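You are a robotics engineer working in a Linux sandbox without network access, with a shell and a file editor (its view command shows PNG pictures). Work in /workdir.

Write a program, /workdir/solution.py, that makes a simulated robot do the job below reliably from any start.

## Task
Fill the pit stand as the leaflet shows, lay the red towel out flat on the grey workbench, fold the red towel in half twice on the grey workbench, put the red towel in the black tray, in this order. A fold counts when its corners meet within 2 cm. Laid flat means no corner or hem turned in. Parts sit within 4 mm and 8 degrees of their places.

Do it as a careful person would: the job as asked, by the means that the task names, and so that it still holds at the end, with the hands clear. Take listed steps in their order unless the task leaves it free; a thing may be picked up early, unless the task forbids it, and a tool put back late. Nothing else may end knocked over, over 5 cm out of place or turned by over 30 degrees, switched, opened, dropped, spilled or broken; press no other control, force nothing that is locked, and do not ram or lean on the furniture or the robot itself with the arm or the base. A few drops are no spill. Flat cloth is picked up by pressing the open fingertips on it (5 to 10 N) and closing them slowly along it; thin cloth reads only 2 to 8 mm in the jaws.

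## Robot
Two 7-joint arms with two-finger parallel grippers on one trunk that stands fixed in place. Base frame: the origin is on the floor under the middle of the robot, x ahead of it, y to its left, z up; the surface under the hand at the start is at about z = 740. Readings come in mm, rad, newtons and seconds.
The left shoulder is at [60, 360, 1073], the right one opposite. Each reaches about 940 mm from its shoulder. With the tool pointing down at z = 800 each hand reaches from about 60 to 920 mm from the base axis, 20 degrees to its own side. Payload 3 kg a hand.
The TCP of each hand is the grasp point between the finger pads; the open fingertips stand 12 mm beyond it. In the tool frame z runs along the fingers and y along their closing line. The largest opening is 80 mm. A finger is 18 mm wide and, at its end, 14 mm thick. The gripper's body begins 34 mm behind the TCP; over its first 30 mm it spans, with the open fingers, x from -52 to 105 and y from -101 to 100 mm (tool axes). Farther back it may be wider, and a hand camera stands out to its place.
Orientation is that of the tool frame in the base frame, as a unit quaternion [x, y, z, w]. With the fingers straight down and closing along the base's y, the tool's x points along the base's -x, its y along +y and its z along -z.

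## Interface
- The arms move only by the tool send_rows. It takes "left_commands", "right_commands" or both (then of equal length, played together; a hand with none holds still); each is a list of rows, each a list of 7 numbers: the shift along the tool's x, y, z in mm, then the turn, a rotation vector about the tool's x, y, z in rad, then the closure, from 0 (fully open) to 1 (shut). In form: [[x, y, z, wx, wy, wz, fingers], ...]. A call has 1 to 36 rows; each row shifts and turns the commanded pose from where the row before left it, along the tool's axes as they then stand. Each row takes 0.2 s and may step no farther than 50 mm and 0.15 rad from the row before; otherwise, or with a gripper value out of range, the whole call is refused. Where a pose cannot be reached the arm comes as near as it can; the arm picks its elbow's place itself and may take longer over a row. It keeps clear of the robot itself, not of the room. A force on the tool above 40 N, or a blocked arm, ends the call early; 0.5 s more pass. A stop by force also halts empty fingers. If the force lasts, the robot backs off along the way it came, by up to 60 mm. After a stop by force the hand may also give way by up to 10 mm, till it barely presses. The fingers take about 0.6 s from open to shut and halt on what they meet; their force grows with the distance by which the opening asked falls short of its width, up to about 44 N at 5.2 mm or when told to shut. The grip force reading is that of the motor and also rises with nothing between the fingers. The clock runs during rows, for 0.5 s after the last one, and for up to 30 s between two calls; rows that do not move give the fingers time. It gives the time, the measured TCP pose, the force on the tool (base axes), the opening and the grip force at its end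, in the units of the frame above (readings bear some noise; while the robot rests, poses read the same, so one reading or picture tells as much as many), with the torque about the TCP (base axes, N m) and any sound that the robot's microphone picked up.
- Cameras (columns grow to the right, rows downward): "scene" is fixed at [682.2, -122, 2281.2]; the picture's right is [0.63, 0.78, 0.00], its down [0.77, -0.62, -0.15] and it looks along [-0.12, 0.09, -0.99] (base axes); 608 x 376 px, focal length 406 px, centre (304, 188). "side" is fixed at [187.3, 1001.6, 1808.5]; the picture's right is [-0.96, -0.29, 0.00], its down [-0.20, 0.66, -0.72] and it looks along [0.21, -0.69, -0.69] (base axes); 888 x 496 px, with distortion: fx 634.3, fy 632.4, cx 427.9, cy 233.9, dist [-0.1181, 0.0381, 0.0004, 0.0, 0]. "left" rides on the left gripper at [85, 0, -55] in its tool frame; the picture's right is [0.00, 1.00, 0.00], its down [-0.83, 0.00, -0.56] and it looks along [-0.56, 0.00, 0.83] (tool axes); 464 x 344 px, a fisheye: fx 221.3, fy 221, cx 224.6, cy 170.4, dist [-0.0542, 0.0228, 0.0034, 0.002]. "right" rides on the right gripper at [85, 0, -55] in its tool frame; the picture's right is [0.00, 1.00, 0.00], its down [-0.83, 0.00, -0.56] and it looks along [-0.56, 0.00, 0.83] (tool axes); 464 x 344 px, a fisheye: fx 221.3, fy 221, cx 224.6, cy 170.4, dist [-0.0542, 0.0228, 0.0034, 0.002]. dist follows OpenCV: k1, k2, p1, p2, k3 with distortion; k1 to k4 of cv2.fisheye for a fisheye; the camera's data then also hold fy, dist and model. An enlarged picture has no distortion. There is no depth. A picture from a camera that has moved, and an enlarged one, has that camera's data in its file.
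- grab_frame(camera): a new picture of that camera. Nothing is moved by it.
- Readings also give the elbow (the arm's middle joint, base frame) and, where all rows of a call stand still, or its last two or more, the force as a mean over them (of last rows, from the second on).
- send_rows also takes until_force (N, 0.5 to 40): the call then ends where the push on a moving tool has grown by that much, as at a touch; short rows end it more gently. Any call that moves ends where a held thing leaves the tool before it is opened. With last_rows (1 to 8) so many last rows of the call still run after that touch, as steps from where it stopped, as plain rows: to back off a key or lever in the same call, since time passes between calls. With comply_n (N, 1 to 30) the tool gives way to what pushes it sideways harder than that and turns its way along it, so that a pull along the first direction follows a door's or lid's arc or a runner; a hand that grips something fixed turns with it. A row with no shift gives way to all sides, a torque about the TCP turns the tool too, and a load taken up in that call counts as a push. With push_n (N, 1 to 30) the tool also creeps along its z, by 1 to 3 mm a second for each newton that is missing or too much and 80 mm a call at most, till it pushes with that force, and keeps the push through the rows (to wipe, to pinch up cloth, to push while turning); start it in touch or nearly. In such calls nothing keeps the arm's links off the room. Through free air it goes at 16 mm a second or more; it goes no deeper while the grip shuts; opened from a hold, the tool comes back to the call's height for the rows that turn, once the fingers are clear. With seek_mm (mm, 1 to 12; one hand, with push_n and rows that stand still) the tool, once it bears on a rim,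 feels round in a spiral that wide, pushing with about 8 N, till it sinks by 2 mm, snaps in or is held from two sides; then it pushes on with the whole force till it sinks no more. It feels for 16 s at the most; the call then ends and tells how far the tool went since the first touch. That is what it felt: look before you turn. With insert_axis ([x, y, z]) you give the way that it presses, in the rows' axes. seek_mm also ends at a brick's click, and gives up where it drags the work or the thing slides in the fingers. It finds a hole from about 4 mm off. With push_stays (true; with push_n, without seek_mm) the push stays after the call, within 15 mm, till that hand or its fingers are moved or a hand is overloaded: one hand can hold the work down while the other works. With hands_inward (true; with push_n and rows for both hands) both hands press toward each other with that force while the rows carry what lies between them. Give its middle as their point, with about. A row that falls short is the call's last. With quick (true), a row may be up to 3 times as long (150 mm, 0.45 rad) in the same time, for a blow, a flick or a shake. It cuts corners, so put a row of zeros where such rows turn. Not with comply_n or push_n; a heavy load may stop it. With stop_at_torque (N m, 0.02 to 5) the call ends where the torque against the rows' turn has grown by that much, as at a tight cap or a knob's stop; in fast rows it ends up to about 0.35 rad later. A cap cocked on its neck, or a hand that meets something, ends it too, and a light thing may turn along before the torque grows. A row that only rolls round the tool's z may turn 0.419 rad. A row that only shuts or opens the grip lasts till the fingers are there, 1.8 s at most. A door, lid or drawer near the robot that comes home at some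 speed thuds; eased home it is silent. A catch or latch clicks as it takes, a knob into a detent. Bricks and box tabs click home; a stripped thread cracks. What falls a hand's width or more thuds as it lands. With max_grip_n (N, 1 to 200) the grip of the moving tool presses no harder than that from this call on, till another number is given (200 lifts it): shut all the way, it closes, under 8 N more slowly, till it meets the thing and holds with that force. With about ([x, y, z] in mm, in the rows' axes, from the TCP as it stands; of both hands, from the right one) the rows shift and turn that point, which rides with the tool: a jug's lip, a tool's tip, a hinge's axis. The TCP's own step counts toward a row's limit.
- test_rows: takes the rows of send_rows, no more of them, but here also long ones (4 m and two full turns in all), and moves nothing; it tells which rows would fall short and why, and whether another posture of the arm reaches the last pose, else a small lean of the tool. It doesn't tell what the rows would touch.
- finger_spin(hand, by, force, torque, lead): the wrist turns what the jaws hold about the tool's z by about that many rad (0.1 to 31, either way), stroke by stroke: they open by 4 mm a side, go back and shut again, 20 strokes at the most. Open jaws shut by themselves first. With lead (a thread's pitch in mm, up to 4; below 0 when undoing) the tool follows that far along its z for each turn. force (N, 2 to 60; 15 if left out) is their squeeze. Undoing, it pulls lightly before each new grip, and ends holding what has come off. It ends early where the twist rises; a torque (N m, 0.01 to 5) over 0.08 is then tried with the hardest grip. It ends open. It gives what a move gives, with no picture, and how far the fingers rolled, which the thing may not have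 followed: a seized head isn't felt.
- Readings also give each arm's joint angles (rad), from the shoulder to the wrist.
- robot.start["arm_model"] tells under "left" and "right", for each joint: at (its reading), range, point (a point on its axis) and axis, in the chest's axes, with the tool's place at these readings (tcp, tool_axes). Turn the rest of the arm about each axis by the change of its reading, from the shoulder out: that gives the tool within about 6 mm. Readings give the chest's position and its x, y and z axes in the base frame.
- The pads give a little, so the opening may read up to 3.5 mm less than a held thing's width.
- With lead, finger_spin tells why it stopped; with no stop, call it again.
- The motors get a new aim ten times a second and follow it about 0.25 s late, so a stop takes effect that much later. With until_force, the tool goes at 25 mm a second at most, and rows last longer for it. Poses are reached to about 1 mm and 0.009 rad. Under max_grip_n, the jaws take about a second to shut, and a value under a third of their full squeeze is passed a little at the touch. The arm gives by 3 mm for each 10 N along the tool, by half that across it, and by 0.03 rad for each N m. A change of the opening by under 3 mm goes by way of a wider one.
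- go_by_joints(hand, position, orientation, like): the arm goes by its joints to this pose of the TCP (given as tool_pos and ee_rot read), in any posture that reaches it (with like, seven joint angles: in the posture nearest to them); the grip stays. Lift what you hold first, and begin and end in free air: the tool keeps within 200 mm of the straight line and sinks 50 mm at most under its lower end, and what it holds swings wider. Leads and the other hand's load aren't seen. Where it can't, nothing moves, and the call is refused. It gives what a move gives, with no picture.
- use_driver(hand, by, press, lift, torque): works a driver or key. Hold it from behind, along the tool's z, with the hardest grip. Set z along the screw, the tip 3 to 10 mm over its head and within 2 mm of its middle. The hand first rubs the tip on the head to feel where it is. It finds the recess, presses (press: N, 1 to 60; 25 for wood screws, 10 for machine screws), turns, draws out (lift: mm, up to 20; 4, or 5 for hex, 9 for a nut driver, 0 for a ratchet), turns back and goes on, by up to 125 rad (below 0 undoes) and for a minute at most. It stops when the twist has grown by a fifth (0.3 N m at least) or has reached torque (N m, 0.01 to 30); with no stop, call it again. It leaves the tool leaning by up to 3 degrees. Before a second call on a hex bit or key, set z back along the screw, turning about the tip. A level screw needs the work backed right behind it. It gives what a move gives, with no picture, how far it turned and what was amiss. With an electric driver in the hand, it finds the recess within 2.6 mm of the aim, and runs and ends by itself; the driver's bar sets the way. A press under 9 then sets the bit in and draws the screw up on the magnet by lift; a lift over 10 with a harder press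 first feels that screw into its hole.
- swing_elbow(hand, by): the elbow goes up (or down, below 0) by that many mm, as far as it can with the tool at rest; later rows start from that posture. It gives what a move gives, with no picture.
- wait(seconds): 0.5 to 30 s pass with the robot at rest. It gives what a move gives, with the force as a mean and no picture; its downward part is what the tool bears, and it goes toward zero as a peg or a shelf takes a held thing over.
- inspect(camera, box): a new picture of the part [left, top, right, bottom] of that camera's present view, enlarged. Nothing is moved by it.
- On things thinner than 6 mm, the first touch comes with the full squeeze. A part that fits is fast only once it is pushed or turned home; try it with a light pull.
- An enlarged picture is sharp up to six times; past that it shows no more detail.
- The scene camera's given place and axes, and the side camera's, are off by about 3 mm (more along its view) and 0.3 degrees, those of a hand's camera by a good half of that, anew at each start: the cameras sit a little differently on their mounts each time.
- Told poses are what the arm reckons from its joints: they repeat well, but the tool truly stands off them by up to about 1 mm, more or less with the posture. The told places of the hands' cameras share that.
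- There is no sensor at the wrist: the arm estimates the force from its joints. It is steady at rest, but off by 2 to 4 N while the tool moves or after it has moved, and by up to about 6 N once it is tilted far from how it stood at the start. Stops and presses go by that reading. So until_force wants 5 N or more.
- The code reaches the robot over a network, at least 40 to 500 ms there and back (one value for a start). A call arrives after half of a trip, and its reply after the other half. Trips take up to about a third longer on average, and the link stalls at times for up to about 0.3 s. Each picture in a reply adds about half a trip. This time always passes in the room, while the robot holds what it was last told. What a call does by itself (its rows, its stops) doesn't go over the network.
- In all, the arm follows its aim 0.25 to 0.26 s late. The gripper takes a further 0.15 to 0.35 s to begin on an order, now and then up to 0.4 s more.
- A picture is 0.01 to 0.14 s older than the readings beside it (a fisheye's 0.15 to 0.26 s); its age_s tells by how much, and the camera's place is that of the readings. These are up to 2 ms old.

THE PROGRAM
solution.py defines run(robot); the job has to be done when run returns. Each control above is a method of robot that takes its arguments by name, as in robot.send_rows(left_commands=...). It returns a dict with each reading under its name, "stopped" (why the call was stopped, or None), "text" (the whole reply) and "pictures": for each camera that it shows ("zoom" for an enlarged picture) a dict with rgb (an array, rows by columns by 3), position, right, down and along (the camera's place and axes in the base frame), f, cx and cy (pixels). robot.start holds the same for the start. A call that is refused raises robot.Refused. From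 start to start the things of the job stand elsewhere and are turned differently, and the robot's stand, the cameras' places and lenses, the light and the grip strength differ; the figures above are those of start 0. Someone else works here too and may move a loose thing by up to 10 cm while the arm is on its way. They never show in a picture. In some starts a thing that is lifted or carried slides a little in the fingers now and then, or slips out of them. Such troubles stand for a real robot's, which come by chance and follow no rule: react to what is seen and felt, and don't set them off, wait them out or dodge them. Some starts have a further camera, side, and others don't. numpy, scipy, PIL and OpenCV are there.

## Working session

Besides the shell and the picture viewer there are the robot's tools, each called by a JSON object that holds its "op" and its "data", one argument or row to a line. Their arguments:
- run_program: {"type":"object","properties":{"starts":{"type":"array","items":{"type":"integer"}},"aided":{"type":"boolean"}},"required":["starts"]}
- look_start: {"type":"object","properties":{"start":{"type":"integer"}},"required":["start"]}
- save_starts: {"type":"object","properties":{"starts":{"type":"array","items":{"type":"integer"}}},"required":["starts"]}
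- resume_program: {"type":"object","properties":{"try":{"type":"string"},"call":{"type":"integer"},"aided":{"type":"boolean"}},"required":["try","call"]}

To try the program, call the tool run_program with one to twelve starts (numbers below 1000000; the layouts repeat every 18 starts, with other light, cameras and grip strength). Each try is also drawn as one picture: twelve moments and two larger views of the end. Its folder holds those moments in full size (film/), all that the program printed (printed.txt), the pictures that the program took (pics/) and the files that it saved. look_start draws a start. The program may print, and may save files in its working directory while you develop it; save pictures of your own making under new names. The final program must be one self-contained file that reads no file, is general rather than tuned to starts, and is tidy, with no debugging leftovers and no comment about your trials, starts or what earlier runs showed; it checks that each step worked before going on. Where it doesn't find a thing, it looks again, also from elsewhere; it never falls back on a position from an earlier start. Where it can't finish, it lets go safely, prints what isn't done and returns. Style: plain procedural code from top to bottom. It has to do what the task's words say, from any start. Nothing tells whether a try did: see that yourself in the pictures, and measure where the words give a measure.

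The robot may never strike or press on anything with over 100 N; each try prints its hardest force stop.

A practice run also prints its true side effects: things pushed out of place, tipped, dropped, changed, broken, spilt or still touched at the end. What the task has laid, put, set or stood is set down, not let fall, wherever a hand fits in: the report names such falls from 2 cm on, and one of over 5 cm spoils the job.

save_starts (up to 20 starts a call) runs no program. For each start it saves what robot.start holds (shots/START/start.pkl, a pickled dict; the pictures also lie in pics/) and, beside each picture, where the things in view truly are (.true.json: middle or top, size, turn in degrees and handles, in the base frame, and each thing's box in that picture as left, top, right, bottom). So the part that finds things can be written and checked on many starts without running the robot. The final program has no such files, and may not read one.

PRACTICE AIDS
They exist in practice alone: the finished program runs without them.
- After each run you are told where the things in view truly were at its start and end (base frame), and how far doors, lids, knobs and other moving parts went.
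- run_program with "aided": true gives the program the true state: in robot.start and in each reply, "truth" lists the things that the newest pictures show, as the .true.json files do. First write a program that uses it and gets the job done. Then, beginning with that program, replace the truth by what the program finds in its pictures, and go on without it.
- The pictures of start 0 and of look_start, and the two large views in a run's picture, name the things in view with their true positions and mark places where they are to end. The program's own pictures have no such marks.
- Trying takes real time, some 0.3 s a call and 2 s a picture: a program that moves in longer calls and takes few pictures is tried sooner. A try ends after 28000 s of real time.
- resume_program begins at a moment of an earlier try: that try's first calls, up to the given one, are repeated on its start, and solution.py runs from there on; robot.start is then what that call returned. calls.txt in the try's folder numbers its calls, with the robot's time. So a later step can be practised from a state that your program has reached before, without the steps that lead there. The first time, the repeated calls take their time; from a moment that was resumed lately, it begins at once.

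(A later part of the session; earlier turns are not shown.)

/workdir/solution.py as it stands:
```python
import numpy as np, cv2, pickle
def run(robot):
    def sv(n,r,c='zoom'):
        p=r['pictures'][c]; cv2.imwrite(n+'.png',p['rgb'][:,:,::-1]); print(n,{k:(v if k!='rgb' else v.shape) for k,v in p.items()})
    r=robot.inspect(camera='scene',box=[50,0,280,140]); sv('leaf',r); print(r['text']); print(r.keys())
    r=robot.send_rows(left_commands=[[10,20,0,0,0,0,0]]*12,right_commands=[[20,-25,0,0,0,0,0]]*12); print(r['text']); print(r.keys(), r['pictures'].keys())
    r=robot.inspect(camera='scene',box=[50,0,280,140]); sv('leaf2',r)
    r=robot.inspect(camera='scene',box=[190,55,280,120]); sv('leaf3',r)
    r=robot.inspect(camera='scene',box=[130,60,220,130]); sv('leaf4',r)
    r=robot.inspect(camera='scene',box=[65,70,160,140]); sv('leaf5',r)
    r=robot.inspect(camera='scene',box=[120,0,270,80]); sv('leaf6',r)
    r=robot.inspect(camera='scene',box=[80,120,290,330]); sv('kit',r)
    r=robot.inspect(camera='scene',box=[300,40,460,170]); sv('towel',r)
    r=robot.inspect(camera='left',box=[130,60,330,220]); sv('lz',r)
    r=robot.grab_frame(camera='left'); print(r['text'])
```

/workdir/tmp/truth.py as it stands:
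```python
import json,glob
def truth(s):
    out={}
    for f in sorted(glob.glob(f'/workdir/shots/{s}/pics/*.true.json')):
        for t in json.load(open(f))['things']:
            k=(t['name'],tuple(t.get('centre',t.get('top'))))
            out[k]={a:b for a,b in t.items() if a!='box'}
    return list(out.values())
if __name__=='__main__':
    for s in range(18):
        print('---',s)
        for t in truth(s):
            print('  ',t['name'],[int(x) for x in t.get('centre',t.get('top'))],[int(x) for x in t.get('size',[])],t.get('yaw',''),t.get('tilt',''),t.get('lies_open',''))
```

View /workdir/tmp/a.png

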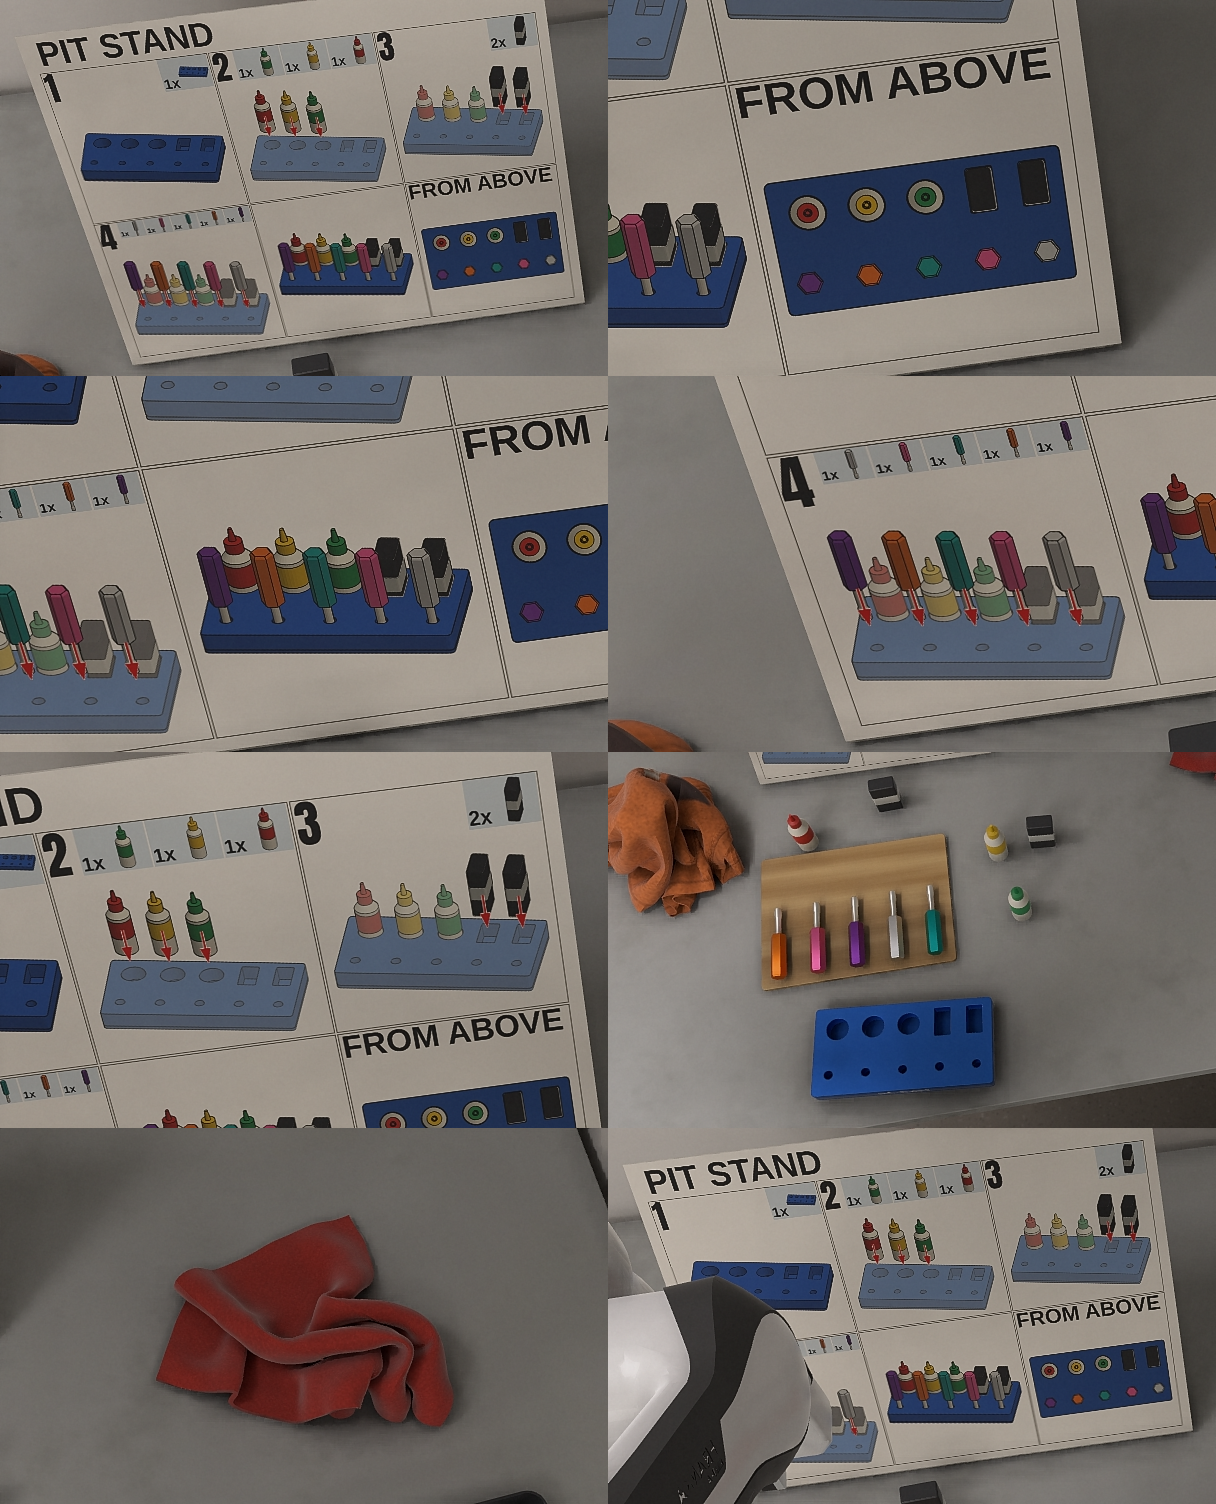

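View /workdir/runs/002_start10/film.png

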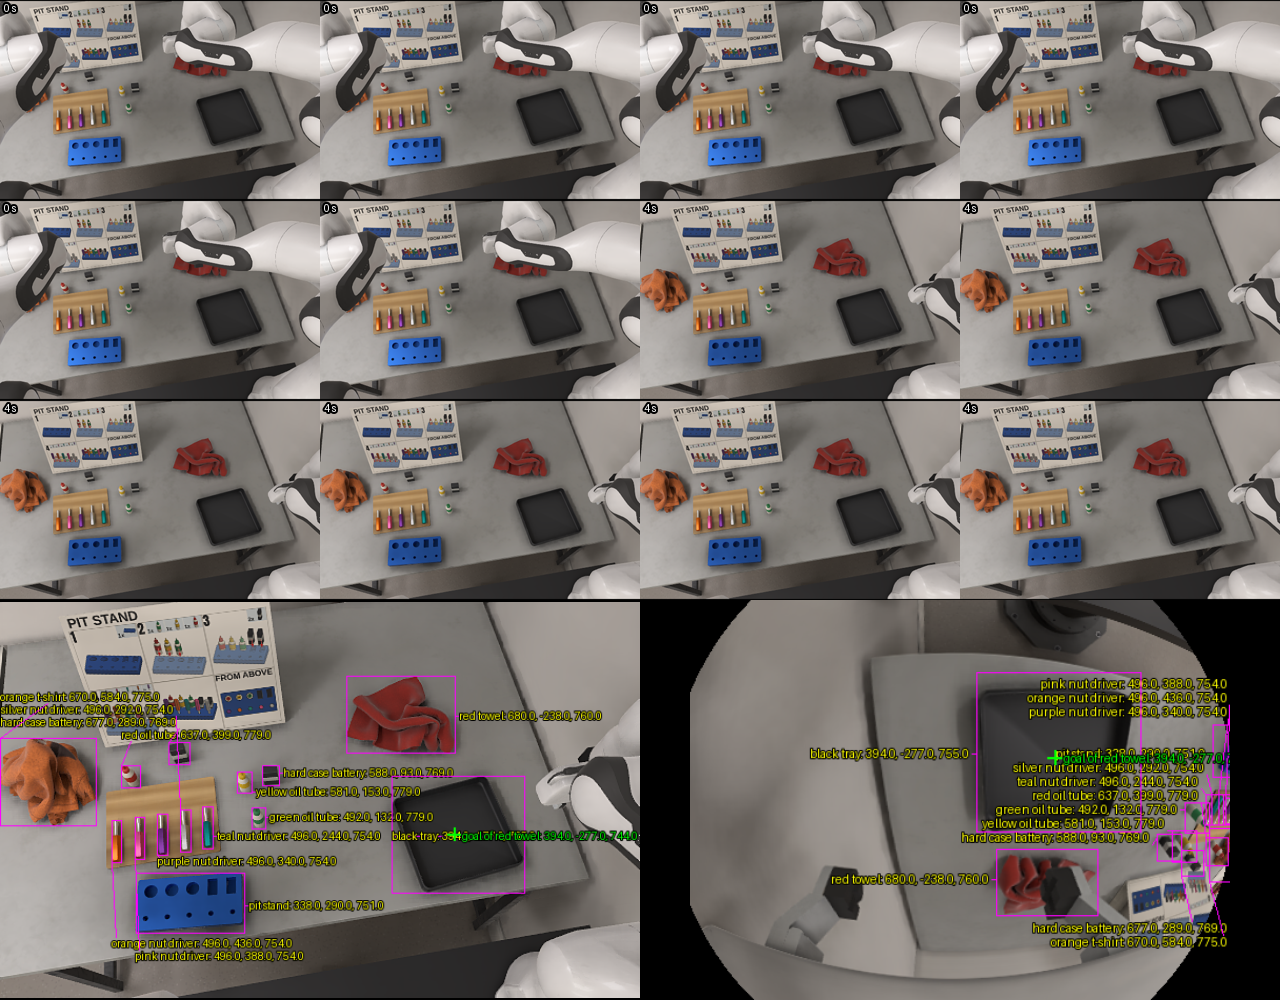

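```bash
cd /workdir; cat > tmp/ortho.py <<'E'
import pickle, numpy as np, cv2, sys
sys.path.insert(0,'/workdir/tmp')
from truth import truth
def project(p,P):
    R=np.array([p['right'],p['down'],p['along']]); q=(P-p['position'])@R.T
    x,y=q[...,0]/q[...,2],q[...,1]/q[...,2]
    if p.get('model')=='radial':
        k=p['dist']; r2=x*x+y*y; s=1+k[0]*r2+k[1]*r2*r2; x,y=x*s,y*s
    return np.stack([p['cx']+p['f']*x,p['cy']+p.get('fy',p['f'])*y],-1)
ims=[]
for s in (3,8,14,0):
    d=pickle.load(open(f'shots/{s}/start.pkl','rb'))
    b=[t for t in truth(s) if t['name']=='grey workbench'][0]['top']
    row=[]
    for c in ('scene','side'):
        p=d['pictures'][c]; im=p['rgb'][:,:,::-1].copy()
        for dy,col in ((0,(0,255,0)),(-100,(0,0,255))):
            for x in range(-400,300,40):
                u=project(p,np.array([x,b[1]-615+dy,0.])); cv2.circle(im,tuple(u.astype(int)),1,col,-1)
            for z in range(740,1200,30):
                u=project(p,np.array([b[0]+410-dy,b[1]-615+dy,z])); cv2.circle(im,tuple(u.astype(int)),1,col,-1)
        row.append(cv2.resize(im,(int(im.shape[1]*376/im.shape[0]),376)))
    ims.append(np.hstack(row))
cv2.imwrite('tmp/a.png',np.vstack(ims[:3]))
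E
python3 tmp/ortho.py
```

```text
(no output)
```

View /workdir/tmp/a.png

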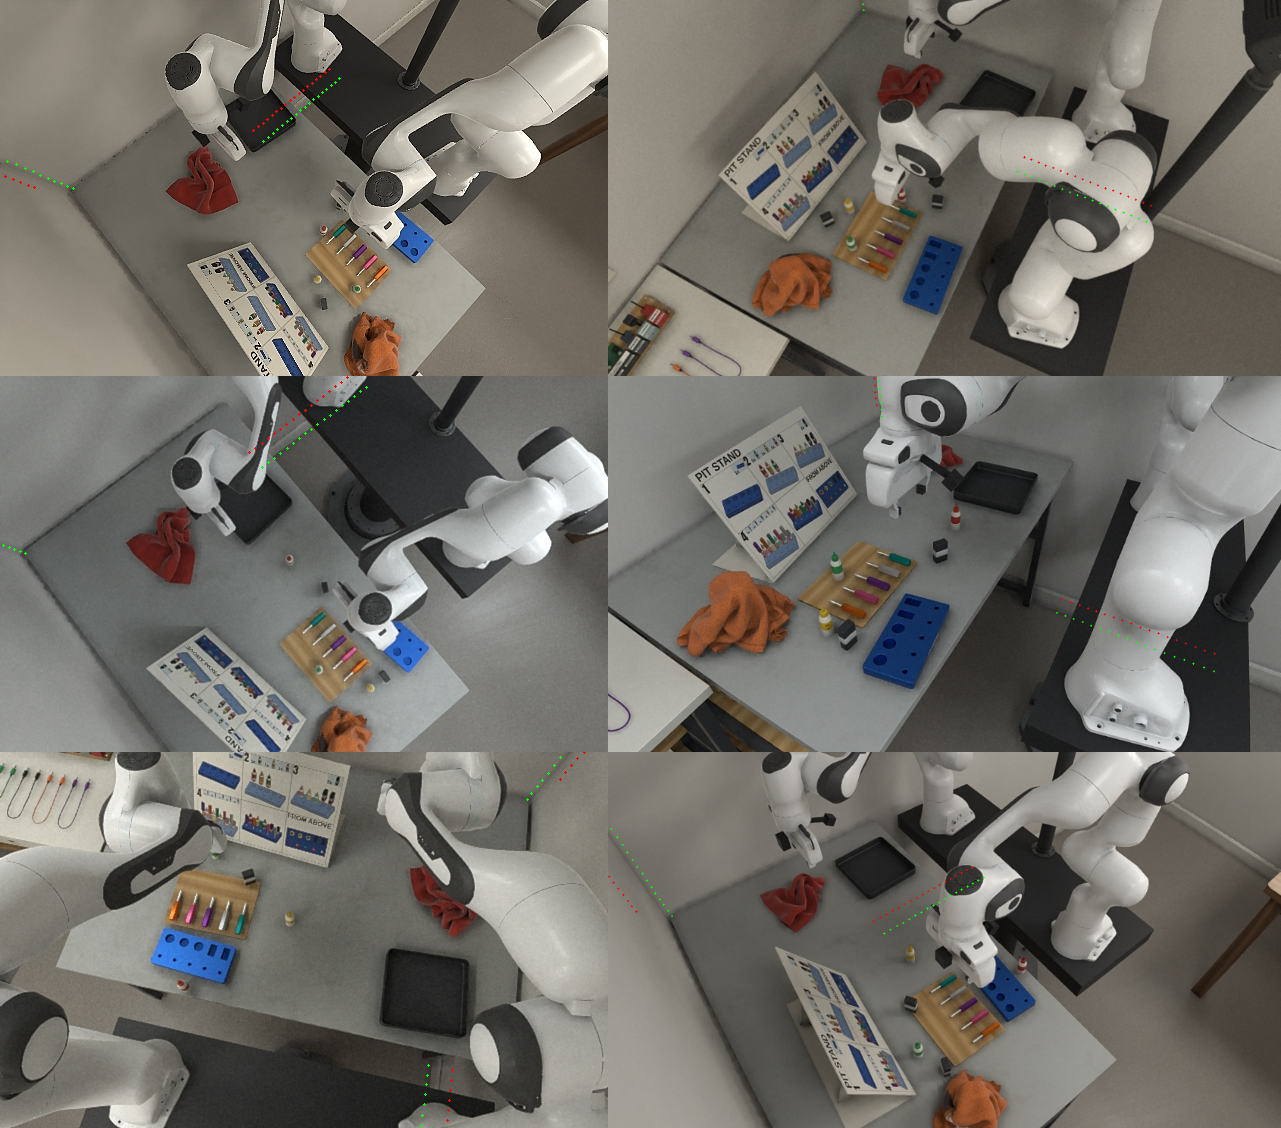

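```bash
mkdir -p /workdir/src; cd /workdir
cat > mk <<'E'
#!/bin/bash
cd /workdir; : > solution.py; for p in "$@"; do cat src/$p.py >> solution.py; done; python3 -m py_compile solution.py
E
chmod +x mk
cat > src/x0.py <<'E'
import numpy as np, cv2, pickle, time
from scipy.spatial.transform import Rotation as Rot
np.set_printoptions(precision=1, suppress=True, linewidth=200)
S = {}
GRIP = {'left': 80., 'right': 80.}
def note(r):
    S.update(r); return r
def pose(h):
    return np.array(S[h+'_tool_pos'],float), Rot.from_quat(S[h+'_ee_rot']).as_matrix()
def rv(v): return Rot.from_rotvec(v).as_matrix()
def rz(a): return rv([0,0,a])
DOWN=np.diag([-1.,1,-1])
def down(yaw_deg=0, lean_deg=0, toward_deg=0):
    t=np.radians(toward_deg)
    return rv(np.radians(lean_deg)*np.array([np.sin(t),-np.cos(t),0]))@rz(np.radians(yaw_deg))@DOWN
def move(robot, step=40, turn=0.13, left=None, right=None, **kw):
    paths={h:p for h,p in (('left',left),('right',right)) if p}
    cur={h:(*pose(h),GRIP[h]) for h in paths}; rows={h:[] for h in paths}
    for k in range(len(next(iter(paths.values())))):
        n=1; tg={}
        for h in paths:
            w=list(paths[h][k])+[None]*3
            tg[h]=tuple(cur[h][i] if w[i] is None else np.array(w[i],float) for i in range(3))
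            n=max(n,np.linalg.norm(tg[h][0]-cur[h][0])/step,Rot.from_matrix(cur[h][1].T@tg[h][1]).magnitude()/turn, w[3] or 1)
        n=int(np.ceil(n))
        for h in paths:
            p0,R0,g0=cur[h]; p1,R1,g1=tg[h]; w=Rot.from_matrix(R0.T@R1).as_rotvec()/n
            for i in range(n):
                rows[h].append([*((R0@rv(w*i)).T@(p1-p0)/n),*w,float(np.clip(1-(g0+(g1-g0)*(i+1)/n)/80,0,1))])
            cur[h]=tg[h]
    for i in range(0,len(next(iter(rows.values()))),36):
        r=note(robot.send_rows(**{h+'_commands':[[float(x) for x in q] for q in rows[h][i:i+36]] for h in paths},**kw))
        if r['stopped']:
            print('stopped:',r['stopped']); break
    for h in paths: GRIP[h]=float(cur[h][2])
    return r
def project(p,P):
    q=(np.asarray(P,float)-p['position'])@np.array([p['right'],p['down'],p['along']]).T
    if p.get('model')=='fisheye':
        r=np.hypot(q[...,0],q[...,1])+1e-9; t=np.arctan2(r,q[...,2]); k=p['dist']
        s=t*(1+k[0]*t**2+k[1]*t**4+k[2]*t**6+k[3]*t**8)/r; x,y=q[...,0]*s,q[...,1]*s
    else:
        x,y=q[...,0]/q[...,2],q[...,1]/q[...,2]
        if p.get('model')=='radial':
            k=p['dist']; r2=x*x+y*y; s=1+k[0]*r2+k[1]*r2*r2; x,y=x*s,y*s
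    return np.stack([p['cx']+p['f']*x,p['cy']+p.get('fy',p['f'])*y],-1)
def camera_now(robot,c):
    p=dict(robot.start0['pictures'][c])
    if c in ('left','right'):
        P,R=pose(c); p.update(position=P+R@[85,0,-55],right=R@[0,1,0],down=R@[-.8272,0,-.5619],along=R@[-.5619,0,.8272])
    return p
def zoom(robot,c,pts):
    p=camera_now(robot,c); u=project(p,np.array(pts,float)); h,w=p['rgb'].shape[:2]
    lo=np.clip(u.min(0),0,[w-12,h-12]); hi=np.clip(u.max(0),lo+12,[w,h])
    r=robot.inspect(camera=c,box=[int(x) for x in (*lo,*hi)]); S['truth']=r.get('truth'); return r['pictures']['zoom']
def box(x0,x1,y0,y1,z=740): return [[x,y,z] for x in (x0,x1) for y in (y0,y1)]
def thing(n):
    return next((t for t in S['truth'] if t['name']==n),None)
PARK={'left':([170,720,1000],down(60)),'right':([150,-10,1000],down(60))}
def st(h,tag=''):
    print(tag,'t',S['time_s'],h,np.array(S[h+'_tool_pos']),'F',S[h+'_ft_force'],'w',S[h+'_width'],'gf',S[h+'_gripper_force'],'q',S[h+'_joint angles'],'el',S[h+'_elbow'])
E
cat > src/x1.py <<'E'
def run(robot):
    note(robot.start); robot.start0=robot.start
    move(robot,left=[PARK['left']],right=[PARK['right']]); st('left'); st('right')
    r=note(robot.grab_frame(camera='scene'))
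    b=thing('grey workbench')['top']
    print(thing('pit stand leaflet'),thing('orange t-shirt'))
    zoom(robot,'scene',box(b[0]+50,b[0]+250,b[1]-80,b[1]+400,800))
    zoom(robot,'scene',box(250,820,-100,550))
    zoom(robot,'scene',box(280,950,-600,0))
E
./mk x0 x1
```

```text
(no output)
```

{"op": "run_program", "data": {
  "starts": [1,3,12,15,35],
  "aided": true
}}

```text
start 1: the program ran to its end; ended at 5 s after 5 calls; force stops 0; side effects: none; picture: runs/003_start1/film.png
truly, at the start (base frame, mm): pit stand middle [455.0, 257.0, 751.0], turned -100.0 degrees; red oil tube middle [576.0, -14.0, 779.0], turned -140.0 degrees; yellow oil tube middle [736.0, 9.0, 779.0], turned 77.0 degrees; green oil tube middle [426.0, 83.0, 779.0], turned 127.0 degrees; hard case battery middle [610.0, -66.0, 769.0], turned 3.0 degrees; hard case battery middle [776.0, 153.0, 769.0], turned -141.0 degrees; purple nut driver middle [596.0, 190.0, 754.0], turned -90.0 degrees; orange nut driver middle [596.0, 286.0, 754.0], turned -90.0 degrees; teal nut driver middle [596.0, 94.0, 754.0], turned -90.0 degrees; pink nut driver middle [596.0, 238.0, 754.0], turned -90.0 degrees; silver nut driver middle [596.0, 142.0, 754.0], turned -90.0 degrees; red towel middle [773.0, -359.0, 759.0], its own corners [[750.0, -349.0, 743.0], [692.0, -447.0, 743.0], [911.0, -406.0, 744.0], [758.0, -210.0, 744.0]], 39% lying open; grey workbench top [770.0, -60.0, 740.0], turned 90.0 degrees; towel tray top [493.0, -435.0, 744.0], turned -85.0 degrees; pit kit board middle [630.0, 190.0, 743.0], turned -90.0 degrees; black tray middle [493.0, -435.0, 755.0], turned -85.0 degrees
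truly, at the end (base frame, mm): pit stand middle [455.0, 257.0, 751.0], turned -100.0 degrees; red oil tube middle [576.0, -14.0, 779.0], turned -140.0 degrees; yellow oil tube middle [736.0, 9.0, 779.0], turned 77.0 degrees; green oil tube middle [426.0, 83.0, 779.0], turned 127.0 degrees; hard case battery middle [610.0, -66.0, 769.0], turned 3.0 degrees; hard case battery middle [776.0, 153.0, 769.0], turned -141.0 degrees; purple nut driver middle [596.0, 190.0, 754.0], turned -90.0 degrees; orange nut driver middle [596.0, 286.0, 754.0], turned -90.0 degrees; teal nut driver middle [596.0, 94.0, 754.0], turned -90.0 degrees; pink nut driver middle [596.0, 238.0, 754.0], turned -90.0 degrees; silver nut driver middle [596.0, 142.0, 754.0], turned -90.0 degrees; red towel middle [773.0, -359.0, 759.0], its own corners [[750.0, -349.0, 743.0], [692.0, -447.0, 743.0], [911.0, -406.0, 744.0], [758.0, -210.0, 744.0]], 39% lying open; grey workbench top [770.0, -60.0, 740.0], turned 90.0 degrees; towel tray top [493.0, -435.0, 744.0], turned -85.0 degrees
 t 4.0 left [ 170.7  719.5 1000.3] F [-0.5, 0.7, -0.3] w 80.0 gf 0.1 q [-0.684, -0.51, -0.599, 2.695, -0.354, 0.916, 0.049] el [-42.9, 336.1, 1382.1]
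 t 4.0 right [ 149.9   -9.8 1000.5] F [1.6, -0.9, -1.8] w 80.0 gf 0.0 q [0.838, -0.538, 0.496, 2.74, 0.318, 0.913, 0.024] el [-36.2, -408.0, 1382.0]
None None

start 3: the program ran to its end; ended at 4 s after 5 calls; force stops 0; side effects: none; picture: runs/003_start3/film.png
truly, at the start (base frame, mm): pit stand middle [326.0, 386.0, 751.0], turned -86.0 degrees; red oil tube middle [520.0, 205.0, 779.0], turned -15.0 degrees; yellow oil tube middle [646.0, 308.0, 779.0], turned 105.0 degrees; green oil tube middle [576.0, 413.0, 785.0], turned -38.0 degrees; hard case battery middle [683.0, 375.0, 769.0], turned 145.0 degrees; hard case battery middle [410.0, 178.0, 769.0], turned -75.0 degrees; purple nut driver middle [496.0, 340.0, 754.0], turned -90.0 degrees; orange nut driver middle [496.0, 436.0, 754.0], turned -90.0 degrees; teal nut driver middle [496.0, 244.0, 754.0], turned -90.0 degrees; pink nut driver middle [496.0, 388.0, 754.0], turned -90.0 degrees; silver nut driver middle [496.0, 292.0, 754.0], turned -90.0 degrees; red towel middle [700.0, -229.0, 759.0], its own corners [[665.0, -208.0, 743.0], [618.0, -326.0, 743.0], [835.0, -287.0, 744.0], [669.0, -76.0, 744.0]], 42% lying open; grey workbench top [670.0, 90.0, 740.0], turned 90.0 degrees; towel tray top [393.0, -282.0, 744.0], turned -96.0 degrees; pit kit board middle [530.0, 340.0, 743.0], turned -90.0 degrees; pit stand leaflet middle [840.0, 264.0, 873.0], turned -95.0 degrees
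truly, at the end (base frame, mm): pit stand middle [326.0, 386.0, 751.0], turned -86.0 degrees; red oil tube middle [520.0, 205.0, 779.0], turned -15.0 degrees; yellow oil tube middle [646.0, 308.0, 779.0], turned 105.0 degrees; green oil tube middle [576.0, 413.0, 785.0], turned -38.0 degrees; hard case battery middle [683.0, 375.0, 769.0], turned 145.0 degrees; hard case battery middle [410.0, 178.0, 769.0], turned -75.0 degrees; purple nut driver middle [496.0, 340.0, 754.0], turned -90.0 degrees; orange nut driver middle [496.0, 436.0, 754.0], turned -90.0 degrees; teal nut driver middle [496.0, 244.0, 754.0], turned -90.0 degrees; pink nut driver middle [496.0, 388.0, 754.0], turned -90.0 degrees; silver nut driver middle [496.0, 292.0, 754.0], turned -90.0 degrees; red towel middle [700.0, -229.0, 759.0], its own corners [[665.0, -208.0, 743.0], [618.0, -326.0, 743.0], [835.0, -287.0, 744.0], [669.0, -76.0, 744.0]], 42% lying open; grey workbench top [670.0, 90.0, 740.0], turned 90.0 degrees; towel tray top [393.0, -282.0, 744.0], turned -96.0 degrees; black tray middle [393.0, -282.0, 755.0], turned -96.0 degrees
 t 3.4 left [ 168.7  719.  1000.7] F [0.4, -0.4, 1.6] w 80.0 gf 0.0 q [-0.735, -0.499, -0.555, 2.698, -0.318, 0.909, 0.016] el [-36.1, 332.1, 1383.9]
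 t 3.4 right [ 149.4  -11.  1000.3] F [1.4, -0.4, -0.7] w 80.0 gf 0.0 q [0.869, -0.538, 0.468, 2.747, 0.288, 0.906, 0.049] el [-32.0, -411.0, 1382.2]
None None

start 12: the program ran to its end; ended at 5 s after 5 calls; force stops 0; side effects: none; picture: runs/003_start12/film.png
truly, at the start (base frame, mm): pit stand middle [458.0, 304.0, 751.0], turned 82.0 degrees; red oil tube middle [488.0, 3.0, 779.0], turned 92.0 degrees; yellow oil tube middle [756.0, 224.0, 779.0], turned 127.0 degrees; green oil tube middle [678.0, 88.0, 779.0], turned -8.0 degrees; hard case battery middle [777.0, 343.0, 769.0], turned 23.0 degrees; hard case battery middle [702.0, 137.0, 756.0], turned 154.0 degrees; purple nut driver middle [596.0, 290.0, 754.0], turned -90.0 degrees; orange nut driver middle [596.0, 386.0, 754.0], turned -90.0 degrees; teal nut driver middle [596.0, 194.0, 754.0], turned -90.0 degrees; pink nut driver middle [596.0, 338.0, 754.0], turned -90.0 degrees; silver nut driver middle [596.0, 242.0, 754.0], turned -90.0 degrees; red towel middle [786.0, -249.0, 758.0], its own corners [[753.0, -239.0, 743.0], [704.0, -335.0, 743.0], [933.0, -281.0, 744.0], [779.0, -100.0, 744.0]], 37% lying open; grey workbench top [770.0, 40.0, 740.0], turned 90.0 degrees; towel tray top [500.0, -246.0, 744.0], turned -84.0 degrees; pit kit board middle [630.0, 290.0, 743.0], turned -90.0 degrees; black tray middle [500.0, -246.0, 755.0], turned -84.0 degrees
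truly, at the end (base frame, mm): pit stand middle [458.0, 304.0, 751.0], turned 82.0 degrees; red oil tube middle [488.0, 3.0, 779.0], turned 92.0 degrees; yellow oil tube middle [756.0, 224.0, 779.0], turned 127.0 degrees; green oil tube middle [678.0, 88.0, 779.0], turned -8.0 degrees; hard case battery middle [777.0, 343.0, 769.0], turned 23.0 degrees; hard case battery middle [702.0, 137.0, 756.0], turned 154.0 degrees; purple nut driver middle [596.0, 290.0, 754.0], turned -90.0 degrees; orange nut driver middle [596.0, 386.0, 754.0], turned -90.0 degrees; teal nut driver middle [596.0, 194.0, 754.0], turned -90.0 degrees; pink nut driver middle [596.0, 338.0, 754.0], turned -90.0 degrees; silver nut driver middle [596.0, 242.0, 754.0], turned -90.0 degrees; red towel middle [786.0, -249.0, 758.0], its own corners [[753.0, -239.0, 743.0], [704.0, -335.0, 743.0], [933.0, -281.0, 744.0], [779.0, -100.0, 744.0]], 37% lying open; grey workbench top [770.0, 40.0, 740.0], turned 90.0 degrees; towel tray top [500.0, -246.0, 744.0], turned -84.0 degrees
 t 4.4 left [ 170.4  720.5 1000. ] F [0.1, -1.1, -1.5] w 80.1 gf 0.1 q [-0.723, -0.496, -0.562, 2.697, -0.328, 0.904, 0.026] el [-35.8, 333.9, 1384.1]
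 t 4.4 right [ 149.7  -10.2 1000.1] F [0.7, 0.8, -0.1] w 80.1 gf 0.0 q [0.782, -0.557, 0.555, 2.742, 0.354, 0.918, 0.0] el [-46.9, -404.9, 1378.1]
None None

start 15: the program ran to its end; ended at 5 s after 5 calls; force stops 0; side effects: none; picture: runs/003_start15/film.png
truly, at the start (base frame, mm): pit stand middle [351.0, 114.0, 751.0], turned -102.0 degrees; red oil tube middle [364.0, 268.0, 779.0], turned 78.0 degrees; yellow oil tube middle [423.0, 361.0, 779.0], turned -43.0 degrees; green oil tube middle [670.0, 334.0, 753.0], turned -80.0 degrees; hard case battery middle [648.0, 236.0, 769.0], turned -18.0 degrees; hard case battery middle [614.0, 44.0, 769.0], turned 69.0 degrees; purple nut driver middle [496.0, 190.0, 754.0], turned -90.0 degrees; orange nut driver middle [496.0, 286.0, 754.0], turned -90.0 degrees; teal nut driver middle [496.0, 94.0, 754.0], turned -90.0 degrees; pink nut driver middle [496.0, 238.0, 754.0], turned -90.0 degrees; silver nut driver middle [496.0, 142.0, 754.0], turned -90.0 degrees; red towel middle [692.0, -433.0, 758.0], its own corners [[673.0, -415.0, 743.0], [582.0, -474.0, 743.0], [805.0, -529.0, 744.0], [739.0, -288.0, 744.0]], 37% lying open; grey workbench top [670.0, -60.0, 740.0], turned 90.0 degrees; towel tray top [413.0, -332.0, 744.0], turned -93.0 degrees; black tray middle [413.0, -332.0, 755.0], turned -93.0 degrees; pit stand leaflet middle [822.0, 93.0, 873.0], turned -95.0 degrees
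truly, at the end (base frame, mm): pit stand middle [351.0, 114.0, 751.0], turned -102.0 degrees; red oil tube middle [364.0, 268.0, 779.0], turned 78.0 degrees; yellow oil tube middle [423.0, 361.0, 779.0], turned -43.0 degrees; green oil tube middle [670.0, 334.0, 753.0], turned -80.0 degrees; hard case battery middle [648.0, 236.0, 769.0], turned -18.0 degrees; hard case battery middle [614.0, 44.0, 769.0], turned 69.0 degrees; purple nut driver middle [496.0, 190.0, 754.0], turned -90.0 degrees; orange nut driver middle [496.0, 286.0, 754.0], turned -90.0 degrees; teal nut driver middle [496.0, 94.0, 754.0], turned -90.0 degrees; pink nut driver middle [496.0, 238.0, 754.0], turned -90.0 degrees; silver nut driver middle [496.0, 142.0, 754.0], turned -90.0 degrees; red towel middle [692.0, -433.0, 758.0], its own corners [[673.0, -415.0, 743.0], [582.0, -474.0, 743.0], [805.0, -529.0, 744.0], [739.0, -288.0, 744.0]], 37% lying open; grey workbench top [670.0, -60.0, 740.0], turned 90.0 degrees; towel tray top [413.0, -332.0, 744.0], turned -93.0 degrees
 t 4.6 left [ 168.9  719.1 1000.8] F [-1.2, -0.5, 0.7] w 79.9 gf 0.1 q [-0.564, -0.564, -0.723, 2.691, -0.449, 0.948, 0.115] el [-67.0, 344.0, 1373.1]
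 t 4.6 right [ 149.7  -10.3 1000.3] F [0.9, -0.3, 0.3] w 79.9 gf 0.0 q [0.801, -0.553, 0.534, 2.742, 0.342, 0.918, 0.005] el [-43.9, -406.9, 1379.0]
None None

start 35: the program ran to its end; ended at 6 s after 5 calls; force stops 0; side effects: none; picture: runs/003_start35/film.png
truly, at the start (base frame, mm): pit stand middle [342.0, 185.0, 751.0], turned 82.0 degrees; red oil tube middle [655.0, 54.0, 779.0], turned -23.0 degrees; yellow oil tube middle [660.0, 168.0, 779.0], turned 30.0 degrees; green oil tube middle [602.0, 191.0, 785.0], turned -96.0 degrees; hard case battery middle [383.0, 349.0, 769.0], turned 97.0 degrees; hard case battery middle [556.0, -6.0, 769.0], turned 130.0 degrees; purple nut driver middle [496.0, 190.0, 754.0], turned -90.0 degrees; orange nut driver middle [496.0, 286.0, 754.0], turned -90.0 degrees; teal nut driver middle [496.0, 94.0, 754.0], turned -90.0 degrees; pink nut driver middle [496.0, 238.0, 754.0], turned -90.0 degrees; silver nut driver middle [496.0, 142.0, 754.0], turned -90.0 degrees; red towel middle [671.0, -391.0, 759.0], its own corners [[648.0, -380.0, 743.0], [589.0, -477.0, 743.0], [809.0, -439.0, 744.0], [651.0, -240.0, 744.0]], 38% lying open; grey workbench top [670.0, -60.0, 740.0], turned 90.0 degrees; towel tray top [386.0, -367.0, 744.0], turned -92.0 degrees; pit kit board middle [530.0, 190.0, 743.0], turned -90.0 degrees; pit stand leaflet middle [795.0, 92.0, 873.0], turned -90.0 degrees
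truly, at the end (base frame, mm): pit stand middle [342.0, 185.0, 751.0], turned 82.0 degrees; red oil tube middle [655.0, 54.0, 779.0], turned -23.0 degrees; yellow oil tube middle [660.0, 168.0, 779.0], turned 30.0 degrees; green oil tube middle [602.0, 191.0, 785.0], turned -96.0 degrees; hard case battery middle [383.0, 349.0, 769.0], turned 97.0 degrees; hard case battery middle [556.0, -6.0, 769.0], turned 130.0 degrees; purple nut driver middle [496.0, 190.0, 754.0], turned -90.0 degrees; orange nut driver middle [496.0, 286.0, 754.0], turned -90.0 degrees; teal nut driver middle [496.0, 94.0, 754.0], turned -90.0 degrees; pink nut driver middle [496.0, 238.0, 754.0], turned -90.0 degrees; silver nut driver middle [496.0, 142.0, 754.0], turned -90.0 degrees; red towel middle [671.0, -391.0, 759.0], its own corners [[648.0, -380.0, 743.0], [589.0, -477.0, 743.0], [809.0, -439.0, 744.0], [651.0, -240.0, 744.0]], 38% lying open; grey workbench top [670.0, -60.0, 740.0], turned 90.0 degrees; towel tray top [386.0, -367.0, 744.0], turned -92.0 degrees
 t 4.2 left [169.8 719.8 999.1] F [-0.2, 0.0, 0.6] w 80.0 gf 0.1 q [-0.565, -0.555, -0.721, 2.691, -0.442, 0.935, 0.11] el [-65.1, 344.9, 1373.9]
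 t 4.2 right [ 149.9   -9.4 1000.1] F [0.3, -3.0, -1.7] w 80.0 gf 0.1 q [0.808, -0.55, 0.529, 2.742, 0.339, 0.911, 0.012] el [-42.0, -405.8, 1380.1]
None None
```

```bash
cd /workdir; cat > tmp/mont.py <<'E'
import cv2,numpy as np,sys,glob,os
# mont.py cols width files...
cols,w=int(sys.argv[1]),int(sys.argv[2]); fs=sys.argv[3:]
ims=[cv2.imread(f) for f in fs]; ims=[cv2.resize(i,(w,int(i.shape[0]*w/i.shape[1])),interpolation=cv2.INTER_AREA) for i in ims]
for i,f in zip(ims,fs): cv2.putText(i,f.replace('runs/','').replace('pics/','').replace('.png','').replace('start','')[-28:],(3,12),0,0.4,(0,255,255),1)
rows=[]
for k in range(0,len(ims),cols):
    r=ims[k:k+cols]; h=max(i.shape[0] for i in r); R=np.zeros((h,w*cols,3),np.uint8)
    for j,i in enumerate(r): R[:i.shape[0],j*w:(j+1)*w]=i
    rows.append(R)
cv2.imwrite('/workdir/tmp/a.png',np.vstack(rows))
E
python3 tmp/mont.py 3 560 runs/003_start*/pics/00[345]_zoom.png
```

```text
(no output)
```

View /workdir/tmp/a.png

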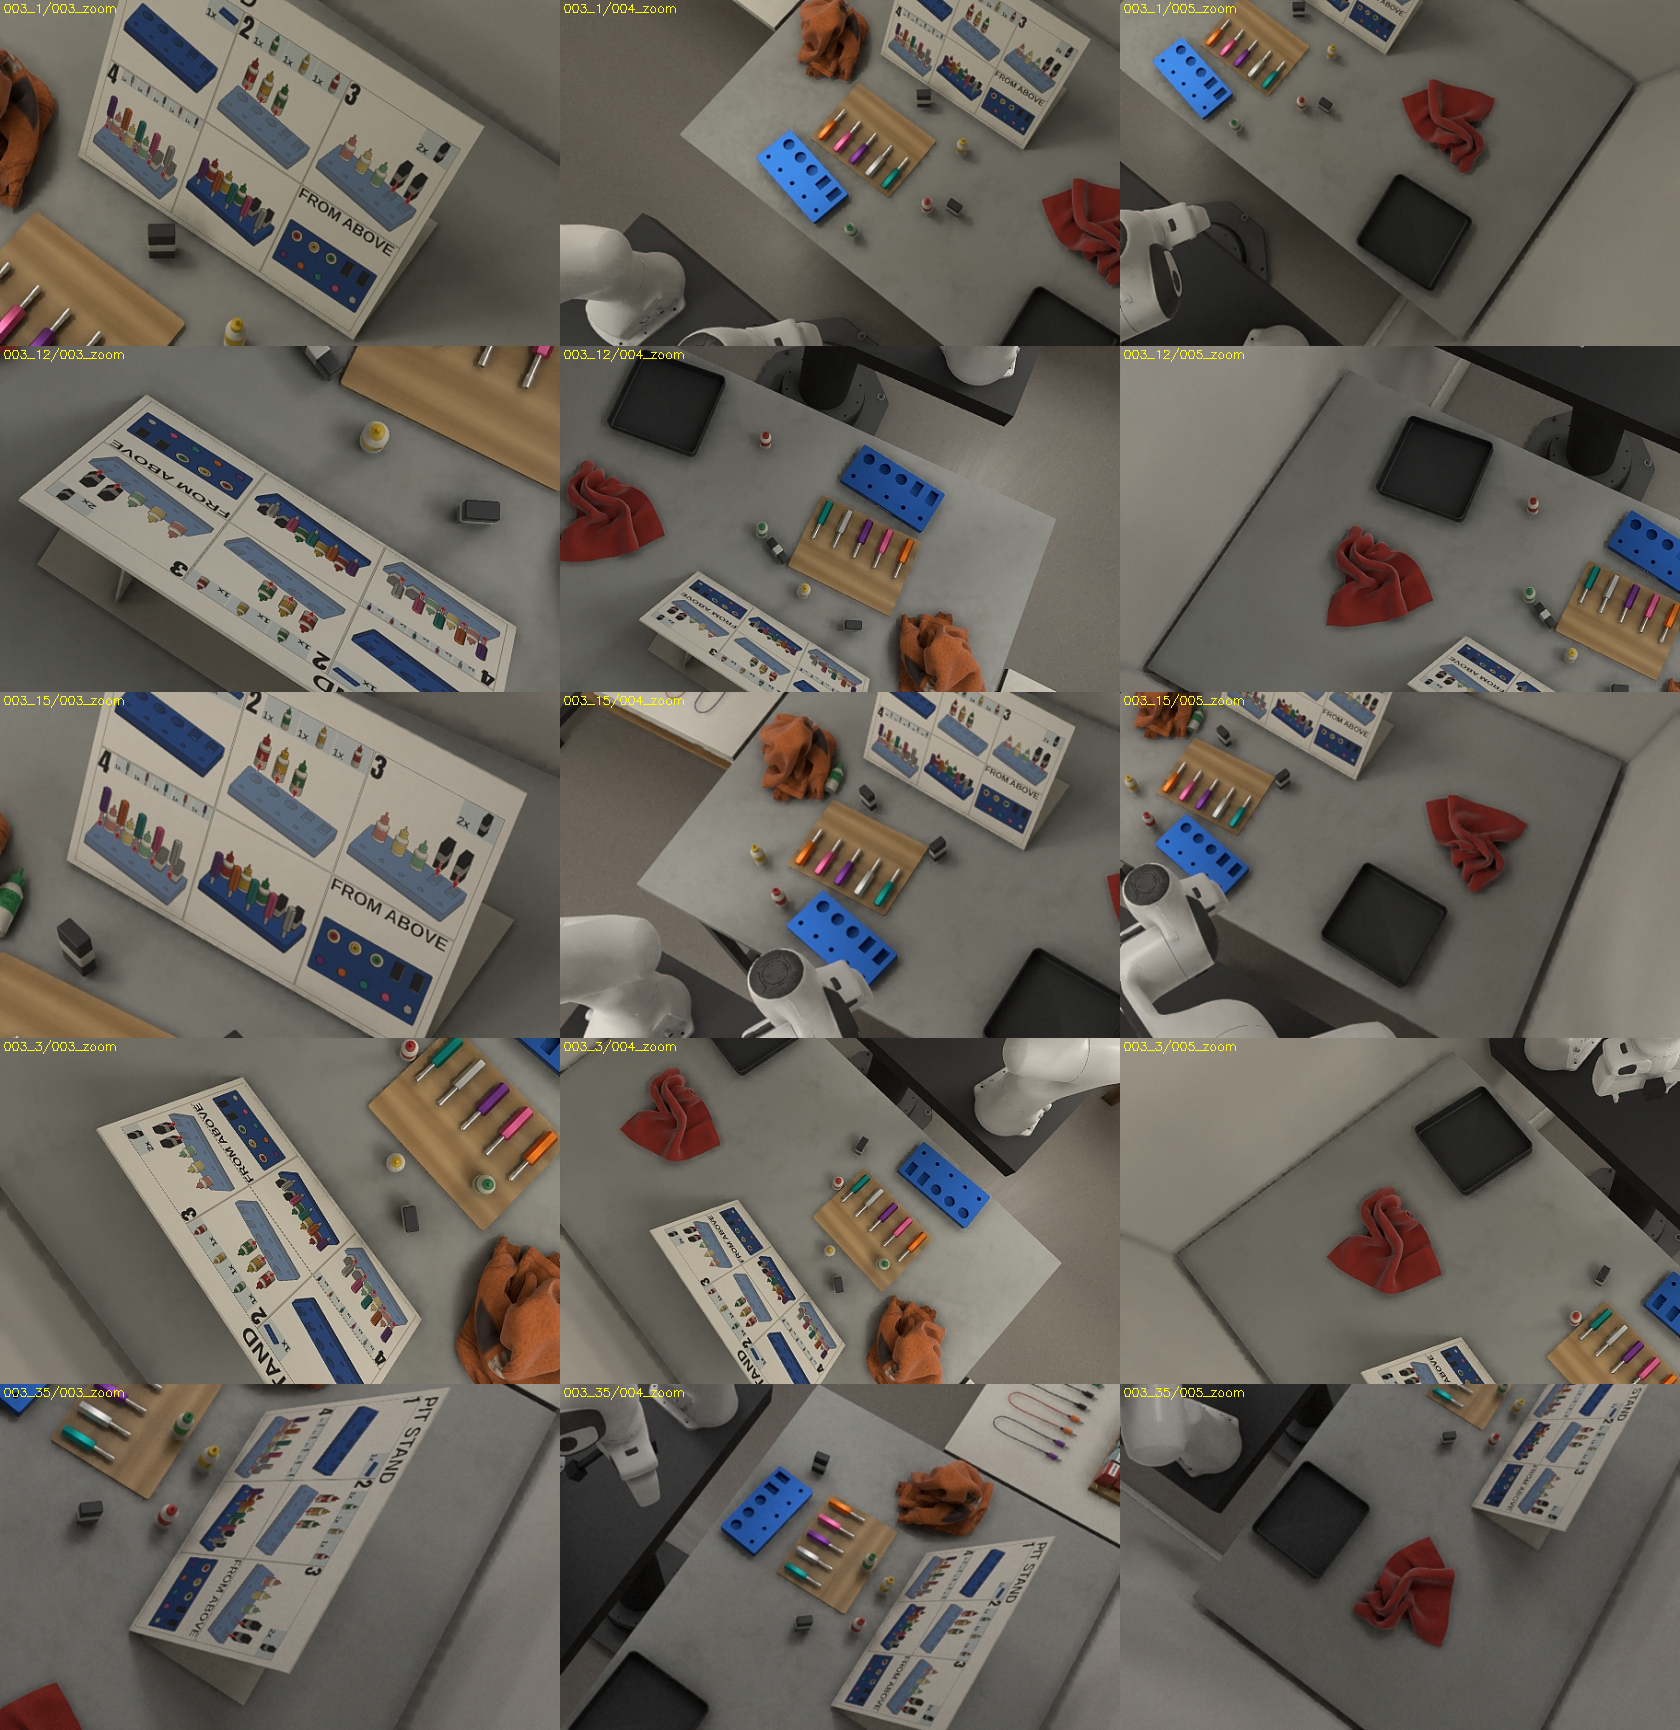

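```bash
cd /workdir; cat > src/x1.py <<'E'
def tw(robot,tag,c='scene',pts=None):
    zoom(robot,c,pts or box(400,900,-450,100)); t=thing('red towel'); print(tag,S['time_s'],t and (t['own_corners'],t['lies_open'],t['top_z'])); return t
def pinch(robot,h,xy,yaw,op):
    R=down(yaw)
    move(robot,**{h:[([*xy,850],R,op),([*xy,770],R)]})
    move(robot,step=5,until_force=5,**{h:[([*xy,745],R)]}); st(h,'touch')
    move(robot,push_n=7,**{h:[(None,None,op,3),(None,None,0,10),(None,None,0,3)]}); st(h,'pinched')
    P,_=pose(h); zoom(robot,h,[P+d for d in box(-35,35,-35,35,-10)])
    move(robot,step=10,**{h:[([*xy,790],R)]}); st(h,'up')
    P,_=pose(h); zoom(robot,h,[P+d for d in box(-45,45,-45,45,-20)])
def run(robot):
    note(robot.start); robot.start0=robot.start
    t0=time.time()
    t=thing('red towel'); c=np.array(t['own_corners'])[:,:2]; m=np.array(t['centre'][:2])
    u=lambda v:v/np.linalg.norm(v)
    pinch(robot,'right',c[2]+22*u(m-c[2]),-20,40)
    move(robot,step=25,right=[([700,-330,800],down(0))])
    c=np.array(tw(robot,'a')['own_corners'])[:,:2]
    pinch(robot,'left',c[3]+15*u(m-c[3]),0,40)
    move(robot,step=25,left=[([600,0,1120],down(0))],right=[([600,-240,1120],down(0))]); st('left');st('right')
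    tw(robot,'hang','side',box(550,650,-300,60,780)+box(550,650,-300,60,1150))
    for d in (260,280):
        move(robot,step=10,right=[([600,-d,1120],down(0)),(None,None,None,3)]); st('left');st('right')
        tw(robot,'hang','side',box(550,650,-300,60,780)+box(550,650,-300,60,1150))
    print(time.time()-t0)
E
./mk x0 x1
```

```text
(no output)
```

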